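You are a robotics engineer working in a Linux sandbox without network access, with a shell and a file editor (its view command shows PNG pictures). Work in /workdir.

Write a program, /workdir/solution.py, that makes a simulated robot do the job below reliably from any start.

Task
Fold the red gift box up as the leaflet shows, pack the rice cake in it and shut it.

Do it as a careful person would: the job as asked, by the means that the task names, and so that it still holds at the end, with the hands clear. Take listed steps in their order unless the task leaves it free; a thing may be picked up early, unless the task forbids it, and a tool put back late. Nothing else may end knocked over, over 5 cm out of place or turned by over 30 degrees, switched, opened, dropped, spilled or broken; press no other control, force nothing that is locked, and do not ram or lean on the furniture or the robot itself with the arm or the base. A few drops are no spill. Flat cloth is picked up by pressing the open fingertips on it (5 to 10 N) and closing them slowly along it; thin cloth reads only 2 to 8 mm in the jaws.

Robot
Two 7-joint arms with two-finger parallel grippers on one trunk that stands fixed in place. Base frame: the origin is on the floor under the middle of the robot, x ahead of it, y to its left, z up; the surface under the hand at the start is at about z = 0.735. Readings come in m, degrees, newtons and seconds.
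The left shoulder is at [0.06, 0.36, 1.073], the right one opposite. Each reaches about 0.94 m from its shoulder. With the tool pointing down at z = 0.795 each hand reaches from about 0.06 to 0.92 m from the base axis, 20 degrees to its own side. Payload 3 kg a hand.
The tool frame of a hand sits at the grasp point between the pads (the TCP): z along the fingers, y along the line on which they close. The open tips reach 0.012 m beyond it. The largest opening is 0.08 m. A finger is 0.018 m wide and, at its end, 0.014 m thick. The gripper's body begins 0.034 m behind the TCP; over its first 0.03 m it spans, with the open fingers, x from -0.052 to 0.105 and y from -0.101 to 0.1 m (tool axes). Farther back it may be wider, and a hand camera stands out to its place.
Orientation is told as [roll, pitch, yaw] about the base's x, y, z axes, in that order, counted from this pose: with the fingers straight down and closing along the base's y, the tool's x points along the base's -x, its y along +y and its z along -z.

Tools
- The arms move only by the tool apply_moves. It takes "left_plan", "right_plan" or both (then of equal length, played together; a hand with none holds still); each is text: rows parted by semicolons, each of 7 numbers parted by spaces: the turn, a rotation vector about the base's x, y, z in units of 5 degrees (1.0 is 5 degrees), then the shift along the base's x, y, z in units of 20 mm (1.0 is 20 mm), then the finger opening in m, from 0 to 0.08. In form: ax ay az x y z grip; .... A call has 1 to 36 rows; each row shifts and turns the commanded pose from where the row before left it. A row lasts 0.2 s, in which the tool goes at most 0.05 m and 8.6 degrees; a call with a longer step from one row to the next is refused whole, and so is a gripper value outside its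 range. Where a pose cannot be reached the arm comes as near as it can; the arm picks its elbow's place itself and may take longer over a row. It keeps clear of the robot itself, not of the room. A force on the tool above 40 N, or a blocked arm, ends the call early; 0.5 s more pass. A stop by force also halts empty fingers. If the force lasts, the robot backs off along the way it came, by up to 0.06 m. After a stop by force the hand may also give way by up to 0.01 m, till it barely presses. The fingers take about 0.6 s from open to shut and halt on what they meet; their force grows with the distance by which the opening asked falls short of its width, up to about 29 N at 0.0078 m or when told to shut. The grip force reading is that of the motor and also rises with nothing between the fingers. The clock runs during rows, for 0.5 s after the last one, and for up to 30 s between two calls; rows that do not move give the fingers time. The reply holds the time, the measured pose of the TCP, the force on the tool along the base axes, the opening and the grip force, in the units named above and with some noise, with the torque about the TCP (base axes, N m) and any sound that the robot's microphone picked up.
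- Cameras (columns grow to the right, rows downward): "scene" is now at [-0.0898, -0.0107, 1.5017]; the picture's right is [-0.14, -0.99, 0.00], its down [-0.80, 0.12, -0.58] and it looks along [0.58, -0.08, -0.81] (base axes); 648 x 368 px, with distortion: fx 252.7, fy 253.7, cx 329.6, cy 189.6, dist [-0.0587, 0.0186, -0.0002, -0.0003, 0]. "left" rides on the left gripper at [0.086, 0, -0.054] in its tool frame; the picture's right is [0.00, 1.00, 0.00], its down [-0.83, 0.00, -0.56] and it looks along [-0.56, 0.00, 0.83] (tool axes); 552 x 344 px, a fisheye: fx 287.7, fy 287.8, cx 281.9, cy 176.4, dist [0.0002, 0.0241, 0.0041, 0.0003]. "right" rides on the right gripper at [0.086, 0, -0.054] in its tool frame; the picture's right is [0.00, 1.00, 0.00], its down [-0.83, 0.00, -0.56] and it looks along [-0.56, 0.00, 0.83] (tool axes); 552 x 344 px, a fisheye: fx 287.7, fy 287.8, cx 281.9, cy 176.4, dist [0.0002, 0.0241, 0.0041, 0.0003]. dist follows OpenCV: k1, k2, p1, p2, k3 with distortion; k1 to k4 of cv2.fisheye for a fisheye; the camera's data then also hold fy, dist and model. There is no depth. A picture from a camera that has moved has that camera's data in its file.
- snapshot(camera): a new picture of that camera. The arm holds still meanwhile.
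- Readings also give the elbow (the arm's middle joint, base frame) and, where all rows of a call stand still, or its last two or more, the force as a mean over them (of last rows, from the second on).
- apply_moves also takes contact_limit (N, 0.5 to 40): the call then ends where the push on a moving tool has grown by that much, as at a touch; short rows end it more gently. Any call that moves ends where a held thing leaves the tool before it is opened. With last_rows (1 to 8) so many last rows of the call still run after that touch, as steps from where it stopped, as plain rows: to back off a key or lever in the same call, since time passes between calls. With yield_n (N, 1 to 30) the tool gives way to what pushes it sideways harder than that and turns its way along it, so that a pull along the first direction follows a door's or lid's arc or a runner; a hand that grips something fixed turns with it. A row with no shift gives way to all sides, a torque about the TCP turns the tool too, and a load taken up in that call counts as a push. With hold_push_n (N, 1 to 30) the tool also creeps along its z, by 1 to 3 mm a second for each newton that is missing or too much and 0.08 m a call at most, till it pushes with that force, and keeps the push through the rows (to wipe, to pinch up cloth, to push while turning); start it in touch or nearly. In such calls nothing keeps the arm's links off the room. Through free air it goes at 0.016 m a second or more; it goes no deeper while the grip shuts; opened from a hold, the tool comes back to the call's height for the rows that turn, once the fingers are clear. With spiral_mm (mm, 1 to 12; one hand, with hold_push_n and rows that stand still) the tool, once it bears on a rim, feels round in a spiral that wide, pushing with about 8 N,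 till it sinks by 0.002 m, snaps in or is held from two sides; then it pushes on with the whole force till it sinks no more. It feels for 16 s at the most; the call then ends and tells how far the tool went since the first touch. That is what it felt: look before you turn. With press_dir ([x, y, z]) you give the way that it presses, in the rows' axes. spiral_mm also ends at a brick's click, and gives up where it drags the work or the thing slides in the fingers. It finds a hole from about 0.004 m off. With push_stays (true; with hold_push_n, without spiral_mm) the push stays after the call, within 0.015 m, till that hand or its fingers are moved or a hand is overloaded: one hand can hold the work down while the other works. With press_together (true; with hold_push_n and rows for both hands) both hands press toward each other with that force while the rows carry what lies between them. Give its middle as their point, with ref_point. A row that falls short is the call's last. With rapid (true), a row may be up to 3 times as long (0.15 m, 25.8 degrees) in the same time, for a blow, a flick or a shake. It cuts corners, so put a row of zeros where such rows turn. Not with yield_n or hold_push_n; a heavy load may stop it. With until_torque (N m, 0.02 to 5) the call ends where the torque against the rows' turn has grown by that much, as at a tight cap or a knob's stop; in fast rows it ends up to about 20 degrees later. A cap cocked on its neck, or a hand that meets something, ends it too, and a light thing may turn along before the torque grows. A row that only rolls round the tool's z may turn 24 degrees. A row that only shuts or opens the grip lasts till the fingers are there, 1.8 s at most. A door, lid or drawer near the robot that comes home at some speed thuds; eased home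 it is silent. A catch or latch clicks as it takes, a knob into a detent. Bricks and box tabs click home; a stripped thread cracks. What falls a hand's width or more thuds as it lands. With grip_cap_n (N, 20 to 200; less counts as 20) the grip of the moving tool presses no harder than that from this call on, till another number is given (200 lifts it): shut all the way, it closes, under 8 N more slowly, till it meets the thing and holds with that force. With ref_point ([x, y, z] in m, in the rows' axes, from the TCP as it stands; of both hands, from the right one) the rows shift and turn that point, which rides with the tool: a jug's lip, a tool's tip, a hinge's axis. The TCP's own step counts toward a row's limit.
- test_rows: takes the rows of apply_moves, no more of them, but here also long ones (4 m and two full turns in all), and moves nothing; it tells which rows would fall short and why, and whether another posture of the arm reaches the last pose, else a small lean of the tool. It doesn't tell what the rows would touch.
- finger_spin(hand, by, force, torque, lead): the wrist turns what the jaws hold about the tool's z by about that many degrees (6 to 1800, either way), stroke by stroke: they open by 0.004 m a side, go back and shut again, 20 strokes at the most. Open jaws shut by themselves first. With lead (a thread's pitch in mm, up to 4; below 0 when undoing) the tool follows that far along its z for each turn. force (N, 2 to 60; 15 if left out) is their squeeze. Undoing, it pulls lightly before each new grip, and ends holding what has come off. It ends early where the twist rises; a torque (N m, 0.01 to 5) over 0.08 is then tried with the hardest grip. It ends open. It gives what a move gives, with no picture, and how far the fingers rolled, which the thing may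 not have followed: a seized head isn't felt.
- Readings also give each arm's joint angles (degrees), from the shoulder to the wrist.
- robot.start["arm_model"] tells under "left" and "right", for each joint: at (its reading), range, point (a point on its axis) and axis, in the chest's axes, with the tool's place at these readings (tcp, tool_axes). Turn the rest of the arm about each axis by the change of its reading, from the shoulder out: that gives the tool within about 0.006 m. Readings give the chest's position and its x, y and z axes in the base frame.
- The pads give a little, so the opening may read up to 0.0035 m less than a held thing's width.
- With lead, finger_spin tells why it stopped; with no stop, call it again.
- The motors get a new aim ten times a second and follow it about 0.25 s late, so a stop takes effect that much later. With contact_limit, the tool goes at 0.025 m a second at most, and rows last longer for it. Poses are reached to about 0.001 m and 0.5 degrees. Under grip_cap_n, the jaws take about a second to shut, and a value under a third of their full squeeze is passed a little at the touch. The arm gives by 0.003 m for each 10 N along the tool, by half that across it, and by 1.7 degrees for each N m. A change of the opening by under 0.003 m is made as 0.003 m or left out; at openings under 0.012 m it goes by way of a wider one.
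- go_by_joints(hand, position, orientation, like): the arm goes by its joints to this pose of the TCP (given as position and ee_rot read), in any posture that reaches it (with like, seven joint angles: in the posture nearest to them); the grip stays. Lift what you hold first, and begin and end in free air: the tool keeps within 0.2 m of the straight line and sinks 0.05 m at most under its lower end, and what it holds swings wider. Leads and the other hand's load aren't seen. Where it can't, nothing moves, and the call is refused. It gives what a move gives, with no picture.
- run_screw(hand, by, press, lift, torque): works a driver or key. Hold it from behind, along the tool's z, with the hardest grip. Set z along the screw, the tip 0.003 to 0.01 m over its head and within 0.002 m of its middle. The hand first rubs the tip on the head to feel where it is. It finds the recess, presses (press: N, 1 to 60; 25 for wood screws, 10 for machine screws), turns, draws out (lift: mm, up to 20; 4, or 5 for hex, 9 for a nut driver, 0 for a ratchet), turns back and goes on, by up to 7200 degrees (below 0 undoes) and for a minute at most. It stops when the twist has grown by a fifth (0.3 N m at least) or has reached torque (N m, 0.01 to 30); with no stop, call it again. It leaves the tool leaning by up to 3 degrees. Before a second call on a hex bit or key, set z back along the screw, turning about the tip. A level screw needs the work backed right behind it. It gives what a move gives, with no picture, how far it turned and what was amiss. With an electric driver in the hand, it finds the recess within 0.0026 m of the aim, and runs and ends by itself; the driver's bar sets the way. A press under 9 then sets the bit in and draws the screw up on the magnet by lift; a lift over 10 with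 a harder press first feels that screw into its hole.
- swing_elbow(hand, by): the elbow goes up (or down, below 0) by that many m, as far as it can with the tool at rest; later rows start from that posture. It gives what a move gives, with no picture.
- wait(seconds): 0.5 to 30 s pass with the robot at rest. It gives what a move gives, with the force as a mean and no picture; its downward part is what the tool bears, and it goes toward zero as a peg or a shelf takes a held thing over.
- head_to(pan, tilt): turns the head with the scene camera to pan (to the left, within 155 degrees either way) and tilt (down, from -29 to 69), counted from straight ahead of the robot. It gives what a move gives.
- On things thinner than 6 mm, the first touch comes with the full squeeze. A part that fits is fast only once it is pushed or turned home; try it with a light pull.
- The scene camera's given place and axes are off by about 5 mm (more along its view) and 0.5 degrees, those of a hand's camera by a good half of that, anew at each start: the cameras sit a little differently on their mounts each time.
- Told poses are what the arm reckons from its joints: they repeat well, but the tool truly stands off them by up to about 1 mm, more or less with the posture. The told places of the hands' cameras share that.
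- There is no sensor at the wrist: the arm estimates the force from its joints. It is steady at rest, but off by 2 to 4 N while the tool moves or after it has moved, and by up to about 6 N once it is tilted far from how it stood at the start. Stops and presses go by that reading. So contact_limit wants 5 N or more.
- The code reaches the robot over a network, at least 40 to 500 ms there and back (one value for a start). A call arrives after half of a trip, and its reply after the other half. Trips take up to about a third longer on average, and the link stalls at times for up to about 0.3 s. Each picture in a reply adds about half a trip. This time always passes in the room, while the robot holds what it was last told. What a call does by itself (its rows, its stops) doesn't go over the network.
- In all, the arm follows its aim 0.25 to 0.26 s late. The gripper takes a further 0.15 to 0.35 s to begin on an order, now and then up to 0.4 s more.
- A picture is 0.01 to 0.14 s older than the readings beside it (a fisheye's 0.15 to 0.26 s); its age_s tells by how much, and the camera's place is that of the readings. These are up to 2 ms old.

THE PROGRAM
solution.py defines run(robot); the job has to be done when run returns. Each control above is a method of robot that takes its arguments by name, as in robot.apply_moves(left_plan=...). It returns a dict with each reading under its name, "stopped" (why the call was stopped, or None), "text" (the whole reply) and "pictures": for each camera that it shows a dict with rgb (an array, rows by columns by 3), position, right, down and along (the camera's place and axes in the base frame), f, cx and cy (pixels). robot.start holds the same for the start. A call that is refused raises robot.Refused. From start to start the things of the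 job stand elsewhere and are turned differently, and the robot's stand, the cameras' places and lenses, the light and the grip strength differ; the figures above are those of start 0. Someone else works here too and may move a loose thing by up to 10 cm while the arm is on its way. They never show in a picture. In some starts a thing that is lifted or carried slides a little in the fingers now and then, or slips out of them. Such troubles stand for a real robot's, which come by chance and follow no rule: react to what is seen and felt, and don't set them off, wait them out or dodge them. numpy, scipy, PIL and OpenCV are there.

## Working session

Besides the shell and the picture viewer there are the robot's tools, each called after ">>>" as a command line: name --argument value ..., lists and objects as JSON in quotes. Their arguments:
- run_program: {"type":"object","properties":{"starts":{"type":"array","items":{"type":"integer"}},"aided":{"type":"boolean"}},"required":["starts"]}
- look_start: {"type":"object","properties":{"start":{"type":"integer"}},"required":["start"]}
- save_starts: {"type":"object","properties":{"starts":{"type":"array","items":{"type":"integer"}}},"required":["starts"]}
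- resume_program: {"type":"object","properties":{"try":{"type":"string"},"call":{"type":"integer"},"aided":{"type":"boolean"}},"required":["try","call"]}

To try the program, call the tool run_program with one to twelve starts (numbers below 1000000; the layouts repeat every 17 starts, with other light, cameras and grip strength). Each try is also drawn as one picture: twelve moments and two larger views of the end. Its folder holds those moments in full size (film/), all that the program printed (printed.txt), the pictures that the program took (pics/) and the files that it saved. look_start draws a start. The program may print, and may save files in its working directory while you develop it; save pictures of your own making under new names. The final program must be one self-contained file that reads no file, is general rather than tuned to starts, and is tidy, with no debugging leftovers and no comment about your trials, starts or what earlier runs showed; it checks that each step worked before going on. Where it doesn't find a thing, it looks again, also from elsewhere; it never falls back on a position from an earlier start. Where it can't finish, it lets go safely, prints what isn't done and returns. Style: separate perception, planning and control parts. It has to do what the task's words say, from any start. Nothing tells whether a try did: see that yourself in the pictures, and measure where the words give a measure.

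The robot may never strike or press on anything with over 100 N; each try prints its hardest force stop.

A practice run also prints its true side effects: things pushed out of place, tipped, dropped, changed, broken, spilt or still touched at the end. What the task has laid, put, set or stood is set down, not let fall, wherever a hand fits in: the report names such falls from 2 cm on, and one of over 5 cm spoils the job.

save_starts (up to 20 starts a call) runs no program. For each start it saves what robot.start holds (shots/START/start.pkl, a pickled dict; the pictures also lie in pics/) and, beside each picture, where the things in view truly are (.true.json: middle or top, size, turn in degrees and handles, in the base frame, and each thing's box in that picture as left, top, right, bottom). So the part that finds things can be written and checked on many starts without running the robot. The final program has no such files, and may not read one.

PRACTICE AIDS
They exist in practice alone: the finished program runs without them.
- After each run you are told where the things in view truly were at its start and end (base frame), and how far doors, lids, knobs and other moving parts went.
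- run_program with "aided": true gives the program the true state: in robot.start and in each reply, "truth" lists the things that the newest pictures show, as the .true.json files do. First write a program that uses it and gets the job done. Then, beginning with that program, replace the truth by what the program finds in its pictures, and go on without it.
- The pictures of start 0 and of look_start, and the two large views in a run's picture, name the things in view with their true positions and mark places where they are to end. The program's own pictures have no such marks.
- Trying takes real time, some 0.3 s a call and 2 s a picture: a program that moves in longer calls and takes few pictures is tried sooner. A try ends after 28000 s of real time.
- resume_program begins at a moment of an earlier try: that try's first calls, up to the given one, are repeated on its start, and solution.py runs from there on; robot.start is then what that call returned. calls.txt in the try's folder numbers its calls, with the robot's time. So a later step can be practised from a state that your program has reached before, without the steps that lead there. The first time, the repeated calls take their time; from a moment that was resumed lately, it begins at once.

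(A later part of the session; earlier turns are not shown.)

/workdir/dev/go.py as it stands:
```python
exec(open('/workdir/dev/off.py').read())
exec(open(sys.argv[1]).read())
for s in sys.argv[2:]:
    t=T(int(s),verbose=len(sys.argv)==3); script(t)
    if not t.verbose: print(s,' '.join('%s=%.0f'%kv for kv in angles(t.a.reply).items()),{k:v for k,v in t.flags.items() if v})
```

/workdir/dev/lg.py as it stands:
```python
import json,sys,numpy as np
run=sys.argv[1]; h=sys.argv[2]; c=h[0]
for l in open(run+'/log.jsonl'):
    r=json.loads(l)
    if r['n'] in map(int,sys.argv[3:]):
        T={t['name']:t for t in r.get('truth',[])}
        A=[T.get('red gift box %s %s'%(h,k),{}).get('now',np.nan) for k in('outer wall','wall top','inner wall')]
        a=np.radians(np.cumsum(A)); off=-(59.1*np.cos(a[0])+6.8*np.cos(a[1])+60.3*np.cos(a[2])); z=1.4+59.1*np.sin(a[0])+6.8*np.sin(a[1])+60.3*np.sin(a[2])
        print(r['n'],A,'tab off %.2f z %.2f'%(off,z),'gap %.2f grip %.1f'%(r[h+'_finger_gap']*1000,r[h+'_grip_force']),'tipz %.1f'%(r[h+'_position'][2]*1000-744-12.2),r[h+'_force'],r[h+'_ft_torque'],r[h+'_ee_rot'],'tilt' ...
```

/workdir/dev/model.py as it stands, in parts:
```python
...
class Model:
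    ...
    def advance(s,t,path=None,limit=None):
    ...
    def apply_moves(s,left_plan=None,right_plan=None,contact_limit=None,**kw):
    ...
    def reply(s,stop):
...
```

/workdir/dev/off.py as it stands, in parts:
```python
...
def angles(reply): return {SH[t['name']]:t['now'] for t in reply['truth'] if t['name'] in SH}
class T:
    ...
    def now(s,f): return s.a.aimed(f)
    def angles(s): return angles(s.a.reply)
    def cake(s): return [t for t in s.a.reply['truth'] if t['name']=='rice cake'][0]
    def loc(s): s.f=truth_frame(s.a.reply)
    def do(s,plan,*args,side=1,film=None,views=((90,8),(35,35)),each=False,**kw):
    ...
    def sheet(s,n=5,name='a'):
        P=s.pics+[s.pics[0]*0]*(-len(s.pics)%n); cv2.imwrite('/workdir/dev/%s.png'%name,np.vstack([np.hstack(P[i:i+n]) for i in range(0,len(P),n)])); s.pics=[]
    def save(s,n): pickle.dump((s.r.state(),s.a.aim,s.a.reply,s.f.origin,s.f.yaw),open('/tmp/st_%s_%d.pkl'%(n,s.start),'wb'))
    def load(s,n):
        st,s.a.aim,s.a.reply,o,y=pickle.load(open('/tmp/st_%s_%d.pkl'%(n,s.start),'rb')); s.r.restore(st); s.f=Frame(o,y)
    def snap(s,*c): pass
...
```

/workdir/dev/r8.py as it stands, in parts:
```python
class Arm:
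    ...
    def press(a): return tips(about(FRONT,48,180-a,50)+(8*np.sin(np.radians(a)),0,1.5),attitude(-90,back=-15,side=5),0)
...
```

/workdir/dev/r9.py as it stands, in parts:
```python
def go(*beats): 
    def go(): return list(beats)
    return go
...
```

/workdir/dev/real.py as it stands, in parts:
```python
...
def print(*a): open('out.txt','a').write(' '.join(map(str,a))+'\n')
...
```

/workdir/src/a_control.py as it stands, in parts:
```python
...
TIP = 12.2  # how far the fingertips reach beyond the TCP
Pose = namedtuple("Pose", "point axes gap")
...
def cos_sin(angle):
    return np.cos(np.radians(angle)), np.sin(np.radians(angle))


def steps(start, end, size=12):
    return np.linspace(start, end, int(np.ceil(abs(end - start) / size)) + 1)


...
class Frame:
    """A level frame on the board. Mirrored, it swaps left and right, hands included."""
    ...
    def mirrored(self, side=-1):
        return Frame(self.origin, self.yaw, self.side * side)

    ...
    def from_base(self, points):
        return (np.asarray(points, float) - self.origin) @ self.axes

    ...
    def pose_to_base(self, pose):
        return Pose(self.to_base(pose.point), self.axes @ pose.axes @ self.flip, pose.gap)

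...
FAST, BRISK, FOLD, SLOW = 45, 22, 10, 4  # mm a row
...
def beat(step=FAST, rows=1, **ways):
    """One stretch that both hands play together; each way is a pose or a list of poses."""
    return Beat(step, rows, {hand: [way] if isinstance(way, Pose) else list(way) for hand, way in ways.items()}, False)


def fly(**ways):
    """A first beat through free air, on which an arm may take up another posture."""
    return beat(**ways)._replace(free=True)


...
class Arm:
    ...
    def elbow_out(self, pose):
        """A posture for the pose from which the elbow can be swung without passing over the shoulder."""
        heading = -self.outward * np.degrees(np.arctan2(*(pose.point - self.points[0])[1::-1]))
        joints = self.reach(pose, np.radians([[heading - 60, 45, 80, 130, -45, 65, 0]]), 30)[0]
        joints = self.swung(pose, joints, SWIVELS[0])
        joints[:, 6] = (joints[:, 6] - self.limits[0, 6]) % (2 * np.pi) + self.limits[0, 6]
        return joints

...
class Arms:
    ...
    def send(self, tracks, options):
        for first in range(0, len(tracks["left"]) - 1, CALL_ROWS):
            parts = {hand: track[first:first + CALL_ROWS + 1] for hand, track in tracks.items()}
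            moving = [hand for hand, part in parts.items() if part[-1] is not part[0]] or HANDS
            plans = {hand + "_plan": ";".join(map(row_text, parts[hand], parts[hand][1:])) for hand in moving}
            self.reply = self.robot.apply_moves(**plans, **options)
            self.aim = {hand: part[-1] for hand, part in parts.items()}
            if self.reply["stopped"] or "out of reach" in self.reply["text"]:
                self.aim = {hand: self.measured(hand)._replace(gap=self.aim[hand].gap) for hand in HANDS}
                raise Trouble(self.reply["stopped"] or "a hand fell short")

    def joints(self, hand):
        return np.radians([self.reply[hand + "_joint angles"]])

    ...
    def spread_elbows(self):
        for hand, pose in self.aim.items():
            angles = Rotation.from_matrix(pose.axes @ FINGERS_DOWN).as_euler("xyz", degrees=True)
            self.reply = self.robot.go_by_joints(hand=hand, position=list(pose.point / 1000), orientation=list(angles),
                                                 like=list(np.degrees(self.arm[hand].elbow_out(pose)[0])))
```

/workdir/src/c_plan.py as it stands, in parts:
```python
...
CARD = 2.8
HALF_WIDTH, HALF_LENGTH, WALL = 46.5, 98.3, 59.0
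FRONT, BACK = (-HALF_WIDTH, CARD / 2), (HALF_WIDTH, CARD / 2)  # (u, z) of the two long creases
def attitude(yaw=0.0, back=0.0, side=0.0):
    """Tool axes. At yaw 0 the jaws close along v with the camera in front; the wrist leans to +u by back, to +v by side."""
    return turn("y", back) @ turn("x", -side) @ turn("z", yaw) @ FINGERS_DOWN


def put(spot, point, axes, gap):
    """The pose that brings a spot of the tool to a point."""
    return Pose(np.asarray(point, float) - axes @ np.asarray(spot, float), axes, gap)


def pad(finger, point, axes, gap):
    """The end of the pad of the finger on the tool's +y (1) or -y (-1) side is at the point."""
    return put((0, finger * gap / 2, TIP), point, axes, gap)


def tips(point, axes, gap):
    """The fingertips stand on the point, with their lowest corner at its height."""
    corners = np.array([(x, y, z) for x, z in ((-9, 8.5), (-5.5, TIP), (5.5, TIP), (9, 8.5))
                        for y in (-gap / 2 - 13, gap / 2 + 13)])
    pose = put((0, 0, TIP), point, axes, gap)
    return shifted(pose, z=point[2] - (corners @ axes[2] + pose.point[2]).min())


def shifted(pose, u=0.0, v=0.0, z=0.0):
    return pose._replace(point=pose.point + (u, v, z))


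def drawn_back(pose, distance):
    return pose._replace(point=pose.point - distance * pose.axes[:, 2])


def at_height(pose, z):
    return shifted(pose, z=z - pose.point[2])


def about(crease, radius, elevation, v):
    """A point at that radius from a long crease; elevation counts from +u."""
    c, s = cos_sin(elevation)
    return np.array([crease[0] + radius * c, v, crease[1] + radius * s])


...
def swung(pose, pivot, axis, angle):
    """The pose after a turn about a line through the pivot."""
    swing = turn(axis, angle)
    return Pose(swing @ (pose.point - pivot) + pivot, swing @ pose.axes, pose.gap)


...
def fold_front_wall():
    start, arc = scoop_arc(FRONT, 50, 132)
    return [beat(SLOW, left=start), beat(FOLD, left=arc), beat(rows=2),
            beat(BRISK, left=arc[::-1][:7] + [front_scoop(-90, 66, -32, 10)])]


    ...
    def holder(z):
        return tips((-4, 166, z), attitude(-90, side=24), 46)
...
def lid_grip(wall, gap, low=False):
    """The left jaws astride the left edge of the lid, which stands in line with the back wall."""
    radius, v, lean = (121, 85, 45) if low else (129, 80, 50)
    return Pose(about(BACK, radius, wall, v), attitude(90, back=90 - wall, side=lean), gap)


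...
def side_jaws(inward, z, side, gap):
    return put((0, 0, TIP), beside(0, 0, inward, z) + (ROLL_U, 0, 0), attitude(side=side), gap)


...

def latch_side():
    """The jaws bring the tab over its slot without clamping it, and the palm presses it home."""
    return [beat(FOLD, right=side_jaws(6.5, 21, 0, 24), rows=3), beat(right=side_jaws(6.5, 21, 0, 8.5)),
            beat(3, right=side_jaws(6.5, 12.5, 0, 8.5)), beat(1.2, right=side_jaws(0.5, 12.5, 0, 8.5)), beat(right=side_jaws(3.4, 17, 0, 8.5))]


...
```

```bash
cd /workdir
python3 - <<'EOF'
s=open('/workdir/src/c_plan.py').read()
i=s.index('def latch_side'); 
new='''def seat_side():
    """The jaws swing the inner wall up against the ears and the palm comes down on the wall top."""
    return [beat(FOLD, right=side_jaws(5, 22, 0, 24), rows=3), beat(right=side_jaws(5, 22, 0, 10.5)), beat(2, right=side_jaws(3.4, 15.5, 0, 10.5))]


def latch_side(depth):
    """Clamping brings the tab over its slot; it goes home under the palm as the jaws let go."""
    return [beat(right=side_jaws(3.4, 15.5, 0, 5)), beat(2, right=side_jaws(3.4, depth, 0, 5)), beat(right=side_jaws(3.4, depth, 0, 14)), beat()]


def clamp_side():
    return [beat(SLOW, right=side_jaws(3.4, 19, 0, 14)), beat(right=side_jaws(3.4, 19, 0, 0))]


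def leave_side(now):
    opened = now["right"]._replace(gap=24)
    return [beat(right=opened), beat(BRISK, right=drawn_back(opened, 50)), beat(right=shifted(drawn_back(opened, 90), v=-40))]


LID, TUCK = 89.8, 52.0


def on_lid(wall, lid, along, depth, v):
    """A point along the lid from its hinge and at a depth in front of its inner face; lid counts from +u."""
    c, s = cos_sin(lid)
    return about(BACK, WALL, wall, v) + (along * c - depth * s, 0, along * s + depth * c)


def push_lid_back(now, wall):
    def pusher(lid, depth=0):
        return put((-9, 0, TIP), on_lid(wall, lid, 116, depth, -50), attitude(), 0)
    arc = [pusher(lid) for lid in steps(wall, -12)]
    start = pusher(wall, 24)
    return [fly(right=[at_height(now["right"], 230), at_height(start, 230)]), beat(BRISK, right=start), beat(BRISK, right=arc), beat(),
            beat(BRISK, right=[pusher(lid) for lid in steps(0, 60)] + [pusher(60, 50)])]


def take_open_lid(now, wall, lid):
    grip = Pose(on_lid(wall, lid, 62, 0, 85), attitude(90, back=90 - lid, side=45), 40)
    return [fly(left=[shifted(now["left"], v=80), shifted(drawn_back(grip, 70), z=30), drawn_back(grip, 60)]), beat(BRISK, left=grip), beat(left=grip._replace(gap=0))]


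def set_lid(now, wall, lid, stages):
    """The left hand, which holds the lid, takes the back wall and the lid through the stages, each a pair of angles."""
    def moved(to_wall, to_lid):
        pose = swung(now["left"], on_lid(wall, lid, 0, 0, 0), "y", lid - to_lid)
        return shifted(pose, *(on_lid(to_wall, lid, 0, 0, 0) - on_lid(wall, lid, 0, 0, 0)))
    stages = np.array([(wall, lid), *stages])
    return [beat(FOLD, left=[moved(*angles) for angles in np.linspace(a, b, 6)[1:]]) for a, b in zip(stages, stages[1:])]


CAKE_GRIP_HEIGHT, CAKE_TILT = 6, 14


def take_cake(gap):
    """In a frame at the middle of the cake, with v along it."""
    def jaws(z, gap):
        return Pose(np.array([0, 0, z], float), attitude(-90), gap)
    return [fly(left=jaws(110, 72)), beat(BRISK, left=jaws(CAKE_GRIP_HEIGHT, 72)), beat(left=jaws(CAKE_GRIP_HEIGHT, gap)), beat(rows=3),
            beat(FOLD, left=jaws(30, gap)), beat(BRISK, left=jaws(120, gap))]


def lay_cake(gap):
    """The hand leans toward the robot to clear the lid, and goes down as far as the fingers fit between the walls."""
    low = Pose(np.array([7, 0, 45.0]), attitude(-90, back=-CAKE_TILT), gap)
    return [beat(30, left=shifted(low, u=-10, z=85)), beat(BRISK, left=shifted(low, z=40)), beat(FOLD, left=low), beat(left=low._replace(gap=48)),
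            beat(BRISK, left=shifted(low._replace(gap=48), u=-10, z=70))]


def fold_wing(now, wall, lid):
    """The rear finger, reaching in from the side, sweeps the right wing round."""
    def pusher(depth, v):
        return put((-7, -30, TIP), on_lid(wall, lid, 54, depth, v), attitude(90, back=90 - lid, side=-52), 60)
    start = pusher(-25, -124)
    arc = [pusher(*spot) for spot in ((-3, -124), (18, -118), (32, -105), (38, -88), (35, -72), (30, -58))]
    clear = drawn_back(now["right"], 60)
    return [fly(right=[clear, tips((clear.point[0], -170, 170), attitude(45, side=-25), 60), drawn_back(start, 50)]), beat(BRISK, right=start), beat(FOLD, right=arc), beat(),
            beat(BRISK, right=[arc[4], arc[3], pusher(36, -125)]), beat(right=drawn_back(pusher(36, -125), 50))]


def on_tuck(wall, lid, fold, radius, v):
    """A point on the outside of the tuck flap."""
    c, s = cos_sin(fold)
    return on_lid(wall, lid, LID + radius * c + CARD / 2 * s, radius * s - CARD / 2 * c, v)


def fold_tuck(wall, lid):
    """The front finger sweeps the tuck flap over; the other one stays behind the lid."""
    def pusher(fold):
        behind = np.interp(lid + fold, (150, 190), (13, 0))
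        return put((0, -38 - behind, TIP), on_tuck(wall, lid, fold, 38, 30), attitude(-90), 76)
    arc = [pusher(fold) for fold in steps(0, 130, 15)]
    start = shifted(arc[0], u=14)
    return [fly(left=[shifted(start, v=150, z=50), shifted(start, z=50)]), beat(BRISK, left=start), beat(FOLD, left=arc), beat(),
            beat(BRISK, left=[pusher(100), pusher(70), shifted(pusher(70), z=25)])]


def take_side_wall(now):
    grip = Pose(np.array([-29, 95, 51.0]), attitude(back=-38), 28)
    return [fly(left=[shifted(now["left"], u=-40, v=110), drawn_back(grip, 110), drawn_back(grip, 50)]), beat(BRISK, left=grip), beat(left=grip._replace(gap=0))]


def ridge_jaws(wall, lid, fold, lean, gap):
    """The right hand is astride the ridge between lid and tuck flap, with its front pad's end on the flap."""
    return pad(1, on_tuck(wall, lid, fold, 34, -15), attitude(90, back=-lean), gap)


def take_ridge(now, wall, lid):
    start = ridge_jaws(wall, lid, 62, 0, 56)
    return [fly(right=[at_height(now["right"], 210), shifted(start, z=35)]), beat(BRISK, right=start),
            beat(FOLD, right=[ridge_jaws(wall, *angles, 0, 56) for angles in ((lid + 2, 90), (102, 105), (107, 118))]),
            beat(right=ridge_jaws(wall, 107, 120, 0, 35), rows=3)]


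def lower_lid(wall, start, end):
    return [beat(SLOW, right=[ridge_jaws(wall, lid, 120, np.interp(lid, (107, 150), (0, 28)), 35) for lid in steps(start, end, 8)[1:]])]


def shut_lid(wall):
    """The hand rocks onto its rear finger, which pushes the lid down; then both fingertips press it home."""
    def pusher(lid, along, lean):
        return pad(-1, on_lid(wall, lid, along, -CARD / 2, -15), attitude(90, back=-lean), 35)
    return [beat(SLOW, right=[pusher(154, 57, 10), pusher(160, 57, -10), pusher(172, 57, -10)])]


def press_lid(z):
    def presser(z):
        return tips((-30, 0, z), attitude(), 76)
    return [beat(right=[tips((-20, -15, 100), attitude(90), 35), presser(100)]), beat(FOLD, right=presser(72)), beat(2, right=presser(z)), beat(rows=2), beat(BRISK, right=presser(100))]
'''
open('/workdir/src/c_plan.py','w').write(s[:i]+new)
EOF
cat > dev/r11.py <<'EOF'
def part1(t):
    t.a.spread_elbows()
    t.do(slide_forward,40); t.loc(); t.snap('left','right')
    t.do(ease_back_crease,later=fold_front_wall()); t.do(fold_front_wall); t.loc(); t.snap('left','right'); t.do(hold_side_flap); t.do(fold_back_wall); t.loc(); t.snap('right')
    t.do(take_front_wall,62,70); t.loc()
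    t.do(carry,np.clip(450-t.f0.origin[0],-10,30)-t.f0.from_base(t.f.origin)[0],-30,0); t.loc(); t.snap('left','right'); t.save('walls')
    A=t.angles(); t.do(fold_ear,1,A['B']+3); t.do(fold_ear,-1,A['F']); t.do(raise_side,224,4); t.loc(); t.snap('right')
    t.B=B=t.angles()['B']+3; t.do(take_lid,B,side=-1,later=[beat(left=lid_grip(88,0))]); t.do(let_go_front); t.loc(); t.snap('left','right'); t.save('lid')
    t.do(fold_ear,-1,62,side=-1); t.do(fold_ear,1,B+1,side=-1)
    t.do(set_gap,'left',30,side=-1); t.loc(); t.snap('left','right'); t.do(retake_lid,B,side=-1)
    t.do(raise_side,98,6.5,side=-1); t.save('flaps')
def latch(t,side):
    t.a.heard=''; t.do(seat_side,side=side,each=True)
    for depth in (13.5,12,11):
        t.do(latch_side,depth,side=side,each=True)
        if 'click' in t.a.heard: break
    t.do(clamp_side,side=side)
def part2(t,lid=85):
    t.do(swing_lid,lid-t.B,side=-1); t.loc(); t.snap(); t.save('swung')
    t.do(bar_side,side=-1); t.loc(); t.snap('left','right')
    t.do(let_go_lid,side=-1); t.snap('right')
    t.do(roll_side); t.loc(); latch(t,1); t.do(leave_side); t.snap('right'); t.loc()
    t.do(take_lid,t.angles()['B'],True,side=-1); t.do(lift_bar,side=-1); t.loc(); t.snap('left','right'); t.save('half')
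    t.do(roll_side,side=-1); t.loc(); latch(t,-1); t.loc(); t.snap(); t.save('body')
def cake_frame(t):
    c=t.cake(); yaw=(c['yaw']-t.f.yaw)%180-90
    return Frame(np.array(c['centre'])*1000,t.f.yaw+yaw)
def part3(t,**k):
    t.do(let_go_lid,side=-1); t.loc(); t.do(push_lid_back,t.angles()['B'],each=[4],**k)
    t.do(leave_side,side=-1); t.loc(); t.snap('right','left')
    f=t.f; t.f=cake_frame(t); t.do(take_cake,34.2); t.f=f; t.snap('left')
    t.do(lay_cake,34.2,each=[3,4],**k); t.snap('right','left'); t.loc(); t.save('cake')
def part4(t,**k):
    A=t.angles(); B=A['B']; L=B+A['Lid']
    t.do(take_open_lid,B,L,side=-1,later=[beat(left=lid_grip(115,0,True))],**k); t.loc()
    t.do(set_lid,B,L,[(88,116),(88,92)],side=-1,each=True,**k); t.loc(); t.snap('right','left'); t.save('up')
    A=t.angles(); B=A['B']; L=B+A['Lid']
    t.do(fold_wing,B,L,side=-1,**k); t.do(fold_tuck,B,L,each=[4],**k); t.loc(); t.snap('right','left'); t.save('tuck')
    t.do(take_side_wall,**k); t.do(let_go_lid,side=-1); t.loc(); t.snap('right','left'); A=t.angles(); B=A['B']; L=B+A['Lid']
    t.do(fold_wing,B,L+3,each=[4],**k); t.loc(); t.snap('right','left'); t.save('wings')
def part5(t,**k):
    A=t.angles(); B=A['B']; L=B+A['Lid']
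    t.do(take_ridge,B,L,each=[3],later=lower_lid(B,107,150),**k); t.do(leave_side,side=-1); t.snap('left','right'); t.save('ridge')
    for a,b in ((107,116),(116,125),(125,135),(135,150)): t.do(lower_lid,B,a,b,**k)
    t.snap(); t.do(shut_lid,B,**k); t.do(press_lid,59,each=[4],**k); t.snap()
def fake(t,F=88,B=87):
    r=t.r
    for n,a in dict(F=F,B=B,lfe=90,lbe=90,rfe=90,rbe=90,lo=90,lt=90,li=90,ro=90,rt=90,ri=90).items():
        i=r.names.index(n); r.d.qpos[r.qa[i]]=np.radians(a); r.mx[i]=130; r.creep[i]=58
    r.latched={'l','r'}; r.advance(0.3); t.a.reply=r.reply(None)
def script(t): part1(t); part2(t); part3(t); part4(t); part5(t)
EOF
python3 - <<'EOF'
s=open('/workdir/src/a_control.py').read()
s=s.replace('''            self.reply = self.robot.apply_moves(**plans, **options)
''','''            self.reply = self.robot.apply_moves(**plans, **options)
            self.heard += self.reply["text"].partition("heard:")[2]
''')
open('/workdir/src/a_control.py','w').write(s)
EOF
time python3 dev/go.py dev/r11.py 8 | tail -n +17 | cut -c1-250
```

```text
raise_side t=108 d[-1. -0.] y0.0 t0 | lo=44 lt=6 | HSl=1 Ltip+/li=3
swing_lid t=110 d[-8. -0.] y0.0 t1 | B=77 Lid=7 rbe=70 ro=41 | 
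bar_side t=119 d[14.  0.] y-2.1 t0 | F=84 B=85 Lid=1 lfe=90 lbe=90 lo=91 lt=86 li=4 rfe=75 rbe=77 ro=35 | F/Lshank+=8 F/Ltip+=7 Lbody/li=8 Lbody/lt=10
let_go_lid t=121 d[ 1. -0.] y0.3 t0 | B=81 rfe=77 rbe=74 ro=39 | Rtip+/rw=1
roll_side t=129 d[ 4. -0.] y1.0 t0 | B=78 lo=89 rfe=89 rbe=88 ro=88 rt=89 ri=52 | Rshank+/ri=2 Rtip+/ri=4 lbe/lt=9 rbe/rt=13
seat_side.0 t=130 d[3. 1.] y1.3 t0 | rt=81 ri=84 | Rtip-/ro=6
seat_side.1 t=131 d[3. 0.] y1.3 t1 | ro=90 rt=90 ri=90 | rbe/rt=23
seat_side.2 t=133 d[3. 0.] y1.2 t0 |  | Rbody/rt=1 rbe/rt=15
latch_side.0 t=134 d[3. 1.] y1.2 t0 |  | Rbody/rt=1 Rtip+/ri=13 Rtip-/ro=14 rbe/rt=29
latch_side.1 t=135 d[3. 1.] y1.1 t0 |  | 
latch_side.2 t=136 d[3. 1.] y1.1 t0 |  | Rtip+/ri=5 Rtip-/ro=5 rbe/rt=14
latch_side.3 t=137 d[3. 1.] y1.1 t0 |  | 
clamp_side t=138 d[3. 1.] y1.0 t0 |  | Rtip+/ri=31 Rtip-/ro=33 rbe/ri=6 rfe/ri=6
leave_side t=141 d[3. 0.] y0.9 t0 |  | 
take_lid t=145 d[ 0. -0.] y-0.1 t0 |  | Lid/Rtip+=26 Lid/Rtip-=26 Rtip+/rw=6 Rtip-/rw=6
lift_bar t=148 d[-0. -0.] y0.2 t0 | F=79 lfe=73 lbe=72 lo=42 lt=43 li=3 | 
roll_side t=156 d[-0. -0.] y0.2 t0 | F=77 lfe=88 lbe=88 lo=88 lt=83 li=59 | Ltip-/li=6 lbe/li=8
seat_side.0 t=157 d[0. 3.] y-0.5 t0 | lt=80 li=81 | Ltip+/lo=5
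seat_side.1 t=158 d[-0. -0.] y-0.2 t1 | lo=90 lt=89 li=90 | lbe/lt=16 lfe/lt=16
seat_side.2 t=160 d[0. 0.] y-0.2 t0 |  | Lbody/lt=1
latch_side.0 t=161 d[ 1. -0.] y-0.1 t0 |  | Ltip+/lo=14 Ltip-/li=12
latch_side.1 t=162 d[ 1. -0.] y-0.1 t0 |  | Lbody/lt=4 lfe/lt=28
latch_side.2 t=163 d[ 1. -0.] y-0.1 t0 |  | Ltip+/lo=5 Ltip-/li=5 lfe/lt=14
latch_side.3 t=164 d[ 1. -0.] y-0.1 t0 |  | 
clamp_side t=165 d[ 0. -0.] y-0.1 t0 |  | Ltip+/lo=33 Ltip-/li=31 lbe/li=6
let_go_lid t=167 d[ 0. -1.] y0.1 t0 |  | 
push_lid_back.0 t=173 d[-1.  0.] y-0.0 t2 | Lid=-89 | Rtip+/T=2 Rtip-/T=1
push_lid_back.4 t=175 d[-0. -0.] y-0.0 t1 | Lid=-44 | 
leave_side t=177 d[-1.  1.] y-0.2 t0 |  | 
take_cake t=186 d[ 407. -162.] y65.2 t0 |  | Ltip+/core=10 Ltip-/core=10
lay_cake.0 t=191 d[0. 0.] y-0.0 t0 |  | !Lbody/Rbody=-14 !Ll7/Rcam=-4 !arms=-17
lay_cake.3 t=192 d[ 0. -0.] y-0.0 t0 |  | !Ll7/Rcam=-3 Ltip-/core=4 cake/floor=42
lay_cake.4 t=193 d[ 0. -0.] y-0.0 t0 |  | !Ll7/Rcam=-4 !arms=-5 cake/floor=4
take_open_lid t=201 d[-0.  0.] y-0.0 t0 |  | !Lbody/Rbody=0 HSr=1 Lid/Rtip+=26 Lid/Rtip-=26 Rtip+/rw=6 Rtip-/rw=6
set_lid.0 t=204 d[ 4. 12.] y-14.9 t1 | Lid=24 T=-73 rw=-2 | !Lblack/Rcam=-0 !Ll7/Rcam=10 Lbody/T=9 Lid/Lshank+=3 Lid/Rtip+=44
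set_lid.1 t=205 d[-3.  4.] y-4.6 t0 | Lid=11 T=-50 | !Lblack/Rcam=2 Lid/Rtip+=35 Rtip-/rw=14
fold_wing t=217 d[-7. -5.] y5.3 t0 | T=-34 rw=0 | HSl=1 Lbody/lw=19 Lid/Ltip+=8 Lid/Rtip-=35 Ltip+/lw=6 Rtip+/rw=11 Rtip-/rw=8
fold_tuck.0 t=224 d[-2. -7.] y8.9 t0 | Lid=20 T=-15 | HSl=1 Lid/Rtip+=39 Lid/Rtip-=49 Ltip-/T=40 TROUBLE stopped in row 8: force on the tool passed its limit (left hand)
fold_tuck.4 t=225 d[-7. -8.] y8.6 t0 | Lid=16 T=-5 | Lid/Rtip+=32 Lid/Rtip-=40 TROUBLE stopped in row 1: force on the tool passed its limit (left hand)
take_side_wall t=232 d[2. 1.] y-2.8 t0 | Lid=12 T=-24 li=92 | !q7l=1 F/Lshank-=7 HSl=1 Lid/Rtip-=33 Ltip+/lo=36 Ltip-/T=13 Ltip-/li=35 Rtip-/rw=6 lbe/lt=16 lfe/lt=32
let_go_lid t=235 d[ 7. -0.] y0.1 t0 |  | F/Lshank-=15 HSr=1 Ltip-/li=42
fold_wing.0 t=245 d[2. 3.] y1.5 t0 | rw=137 | Ltip-/li=55 Ltip-/lt=22 Rtip-/rw=7
fold_wing.4 t=247 d[1. 1.] y0.7 t0 | rw=71 | F/Lshank-=5 Ltip+/lo=35 Ltip-/li=37 lbe/lt=7
take_ridge.0 t=253 d[-2. -1.] y-0.6 t0 | Lid=29 T=-78 rw=76 | HSr=1 Rbody/T=15 rbe/rt=18 rfe/rt=32 rt/rw=45
take_ridge.3 t=255 d[-4. -1.] y-1.1 t0 | Lid=36 T=-82 rw=84 | Rshank-/T=18 rbe/rt=12 ri/rw=27 rt/rw=35
leave_side t=257 d[-4. -1.] y-1.1 t0 |  | !q7l=1 Rshank-/T=6 lfe/lt=15 rfe/rt=11
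lower_lid t=258 d[-4. -1.] y-1.1 t0 | Lid=43 T=-87 rw=86 | !q7l=1
lower_lid t=260 d[-4. -1.] y-1.1 t0 | Lid=51 T=-91 | !q7l=1 Lid/Rtip+=2
lower_lid t=261 d[-4. -1.] y-1.0 t0 | Lid=62 T=-95 | !q7l=1
lower_lid t=263 d[-3. -1.] y-1.0 t0 | Lid=76 T=-105 | !q7l=1
shut_lid t=266 d[-4. -1.] y-1.0 t0 | B=87 Lid=57 T=-120 | !q7l=1 Lid/Rtip+=31 Lid/Rtip-=65 TROUBLE stopped in row 7: force on the tool passed its limit (right hand)
press_lid.0 t=271 d[ 6. -7.] y-15.2 t0 | B=84 Lid=97 T=-88 lw=-36 | !Lbody/Rbody=-14 !q7l=1 Rbody/T=24 Rshank+/T=3 Rtip+/T=7 Rtip-/T=7 lbe/li=6 lfe/lt=27 lt/lw=20
press_lid.4 t=272 d[ 3. -6.] y-16.2 t0 | Lid=74 T=-64 lw=-14 | !q7l=1 Rbody/T=13 lfe/lt=13 lt/lw=14
real	0m41.362s
user	0m40.303s
sys	0m0.207s
```

```bash
cd /workdir; python3 - <<'EOF'
s=open('/workdir/src/c_plan.py').read()
s=s.replace('''beat(BRISK, right=[pusher(lid) for lid in steps(0, 60)] + [pusher(60, 50)])]''','''beat(BRISK, right=[pusher(lid) for lid in steps(0, 60)] + [pusher(60, 30)]), beat(right=[shifted(pusher(60, 30), v=-130), PARKED])]''')
s=s.replace('''def push_lid_back''','''PARKED = tips((0, -240, 170), attitude(70, side=-25), 40)


def park(now):
    return [beat(right=[at_height(now["right"], max(now["right"].point[2], 150)), PARKED])]


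def push_lid_back''')
s=s.replace("fly(left=[shifted(now[\"left\"], v=80), shifted(drawn_back(grip, 70), z=30), drawn_back(grip, 60)])","fly(left=[shifted(drawn_back(grip, 70), z=30), drawn_back(grip, 60)])")
s=s.replace("beat(right=shifted(drawn_back(opened, 90), v=-40))]","beat(right=[shifted(drawn_back(opened, 80), v=-60), PARKED])]")
open('/workdir/src/c_plan.py','w').write(s)
s=open('/workdir/dev/r11.py').read()
s=s.replace("t.do(lay_cake,34.2,each=[3,4],**k);","t.do(lay_cake,34.2,each=[3,4],**k); t.do(park,side=-1);")
open('/workdir/dev/r11.py','w').write(s)
EOF
cat > dev/x.py <<'EOF'
exec(open('/workdir/dev/r11.py').read())
def script(t): t.load('body'); part3(t); part4(t); part5(t,film=2); t.sheet(6)
EOF
time python3 dev/go.py dev/x.py 8 | cut -c1-250
```

```text
let_go_lid t=167 d[ 0. -1.] y0.1 t0 |  | Lid/Rtip+=26 Lid/Rtip-=26 Ltip+/lo=33 Ltip-/li=32 Rtip+/rw=6 Rtip-/rw=5 lbe/li=7 lbe/lt=13 lfe/li=6 lfe/lt=13 rbe/rt=10 rfe/rt=10
push_lid_back.0 t=173 d[-1.  0.] y-0.0 t2 | Lid=-89 | Rtip+/T=2 Rtip-/T=1
push_lid_back.4 t=178 d[-0. -0.] y-0.0 t1 | Lid=-44 | 
leave_side t=181 d[-1.  1.] y-0.2 t0 |  | 
take_cake t=188 d[ 407. -162.] y65.2 t0 |  | Ltip+/core=10 Ltip-/core=10
lay_cake.0 t=193 d[0. 0.] y-0.0 t0 |  | 
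lay_cake.3 t=194 d[ 0. -0.] y-0.0 t0 |  | Ltip-/core=4 cake/floor=42
lay_cake.4 t=196 d[ 0. -0.] y-0.0 t0 |  | cake/floor=3
park t=198 d[ 0. -0.] y-0.0 t0 |  | 
take_open_lid t=206 d[-0.  0.] y-0.0 t0 |  | !q2r=1 !reachr=37 HSr=1 Lid/Rtip+=26 Lid/Rtip-=26 Rtip+/rw=6 Rtip-/rw=6
set_lid.0 t=209 d[-7.  0.] y-0.6 t1 | B=80 Lid=36 | !q2r=1 !q7r=1 !reachr=175
set_lid.1 t=211 d[-7.  0.] y-0.6 t0 | Lid=12 | !q2r=1 !q7r=1 !reachr=161
fold_wing t=222 d[-1. -1.] y0.3 t0 | lw=72 | !q2r=1 !reachr=128 HSl=1 Ltip+/lw=10
fold_tuck.0 t=230 d[-4. -2.] y2.1 t0 | T=129 | !q2r=1 !reachr=128 HSl=1 Ltip-/T=10
fold_tuck.4 t=231 d[-3. -1.] y0.7 t0 | T=66 | !q2r=1 !reachr=128
take_side_wall t=239 d[ 0. -0.] y0.1 t0 |  | !q2r=1 !reachr=128 HSl=1 Ltip+/lo=45 Ltip-/li=40 Ltip-/lt=28 lbe/lt=24 lfe/lt=30
let_go_lid t=240 d[-0. -1.] y0.0 t0 |  | !q2r=1 !reachr=147 Ltip-/li=46
fold_wing.0 t=252 d[2. 2.] y1.3 t0 | rw=138 | !q2r=1 !reachr=920 HSr=1 cake/floor=13 cake/li=5
fold_wing.4 t=254 d[-0. -1.] y0.0 t0 | rw=71 | Ltip-/li=42 cake/floor=7
take_ridge.0 t=260 d[1. 1.] y0.3 t0 | Lid=29 T=111 lw=79 rw=76 | HSr=1 Ltip-/li=53 Rtip+/T=9 cake/floor=14 lt/lw=8 rbe/rt=14 rfe/rt=25 rt/rw=21
take_ridge.3 t=261 d[2. 1.] y0.6 t0 |  | Ltip-/li=44 Ltip-/lt=13 cake/floor=4 rbe/rt=8 rfe/rt=11 rt/rw=7
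leave_side t=265 d[2. 1.] y0.6 t0 |  | Lid/Rtip-=2 Ltip+/lo=32 Ltip-/li=34 lbe/lt=10 lfe/lt=13
lower_lid t=267 d[2. 1.] y0.6 t0 | Lid=35 lw=83 rw=83 | Lid/Rtip-=9 li/lw=14 lt/lw=11 ri/rw=14 rt/rw=11
lower_lid t=268 d[2. 1.] y0.6 t0 | Lid=45 lw=86 rw=86 | 
lower_lid t=270 d[2. 1.] y0.5 t0 | Lid=57 T=107 | 
lower_lid t=272 d[4. 1.] y0.2 t0 | Lid=73 T=103 | cake/floor=9
shut_lid t=274 d[4. 1.] y0.1 t0 | Lid=77 T=66 | F/T=24 Lid/Rtip-=40 TROUBLE stopped in row 8: force on the tool passed its limit (right hand)
press_lid.0 t=281 d[-14. -15.] y-72.4 t0 | Lid=92 T=35 | HSr=1 Lid/Rtip-=50 Rtip+/T=28 cake/lw=2
press_lid.4 t=282 d[-14. -14.] y-72.8 t0 | Lid=64 T=59 | Lid/Rtip-=18 Rtip+/T=1
real	0m26.905s
user	0m26.942s
sys	0m0.150s
```

```bash
cd /workdir; cat > dev/x.py <<'EOF'
exec(open('/workdir/dev/r11.py').read())
def script(t):
    t.load('cake'); f=t.f.mirrored(); arm=t.a.arm['right']
    print(np.degrees(t.a.joints('right')),t.f.origin,t.f.yaw)
    for side in (45,60,30):
      for lid in (35,45,60,75,90,116):
        p=f.pose_to_base(Pose(on_lid(87, lid, 62, 0, 85), attitude(90, back=90 - lid, side=side), 40))
        q0=arm.elbow_out(p); print(side,lid,*[np.degrees(arm.swung(p,q0,s))[0] for s in (20,50,80)])
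EOF
python3 dev/go.py dev/x.py 8
```

```text
[[-126.   67.   94.  150.  -50.   62.  -51.]] [ 456. -224.  744.] -6.774201362842305
45 35 [-38.  44.  29. 108.  26.  83.  99.] [-63.  62.  57. 109.   1.  78. 118.] [-75.  87.  73. 108. -26.  83. 138.]
45 45 [-43.  38.  34. 115.  26.  74.  92.] [-68.  59.  61. 117.  -2.  69. 113.] [-79.  85.  74. 115. -30.  76. 134.]
45 60 [-51.  31.  42. 127.  28.  61.  80.] [-77.  55.  66. 128.  -5.  55. 105.] [-87.  83.  76. 126. -38.  66. 129.]
45 75 [-62.  25.  54. 138.  34.  47.  66.] [-85.  52.  71. 140.  -8.  41.  97.] [-94.  82.  76. 136. -47.  55. 124.]
45 90 [-74.  22.  67. 147.  47.  35.  46.] [-91.  50.  74. 150.  -9.  25.  86.] [-100.   81.   74.  145.  -59.   43.  120.]
45 116 [-83.  20.  78. 155.  90.  26.  -9.] [-92.  50.  84. 159.  60.  -0.   8.] [-107.   81.   63.  155.  -88.   22.  118.]
60 35 [-43.  43.  29. 113.  38.  79.  93.] [-68.  62.  56. 115.  12.  69. 111.] [-82.  88.  70. 115. -18.  70. 134.]
60 45 [-46.  39.  33. 119.  39.  73.  84.] [-72.  59.  59. 121.  11.  63. 104.] [-85.  86.  71. 121. -21.  65. 128.]
60 60 [-52.  33.  39. 128.  42.  64.  69.] [-79.  56.  64. 130.  11.  52.  92.] [-91.  84.  72. 129. -26.  56. 119.]
60 75 [-60.  28.  47. 136.  48.  56.  53.] [-85.  53.  68. 139.  13.  42.  77.] [-96.  83.  72. 138. -32.  47. 110.]
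60 90 [-68.  25.  54. 143.  57.  49.  33.] [-90.  51.  72. 147.  19.  31.  59.] [-101.   81.   70.  146.  -37.   37.  100.]
60 116 [-76.  23.  61. 152.  78.  44.  -7.] [-95.  50.  76. 156.  49.  20.   9.] [-106.   78.   63.  157.  -41.   17.   74.]
30 35 [-33.  45.  29. 102.  14.  88. 103.] [-57.  62.  57. 102.  -9.  87. 122.] [-67.  87.  75. 100. -32.  95. 140.]
30 45 [-38.  38.  34. 112.  13.  77.  99.] [-63.  58.  62. 112. -13.  77. 119.] [-73.  85.  77. 109. -38.  88. 138.]
30 60 [-49.  29.  44. 126.  13.  60.  92.] [-73.  54.  68. 125. -19.  62. 116.] [-81.  83.  80. 122. -47.  76. 136.]
30 75 [-63.  24.  59. 139.  16.  43.  83.] [-83.  51.  74. 138. -28.  46. 115.] [-89.  82.  81. 134. -58.  65. 135.]
30 90 [-78.  21.  74. 150.  24.  24.  70.] [-91.  50.  76. 149. -41.  29. 117.] [-97.  81.  80. 145. -72.  54. 135.]
30 116 [-68.  26.  47. 161. -56. -22. 119.] [-84.  51.  87. 161.  58. -23.  18.] [-84.  80.  89. 155.  72. -46. -10.]
```

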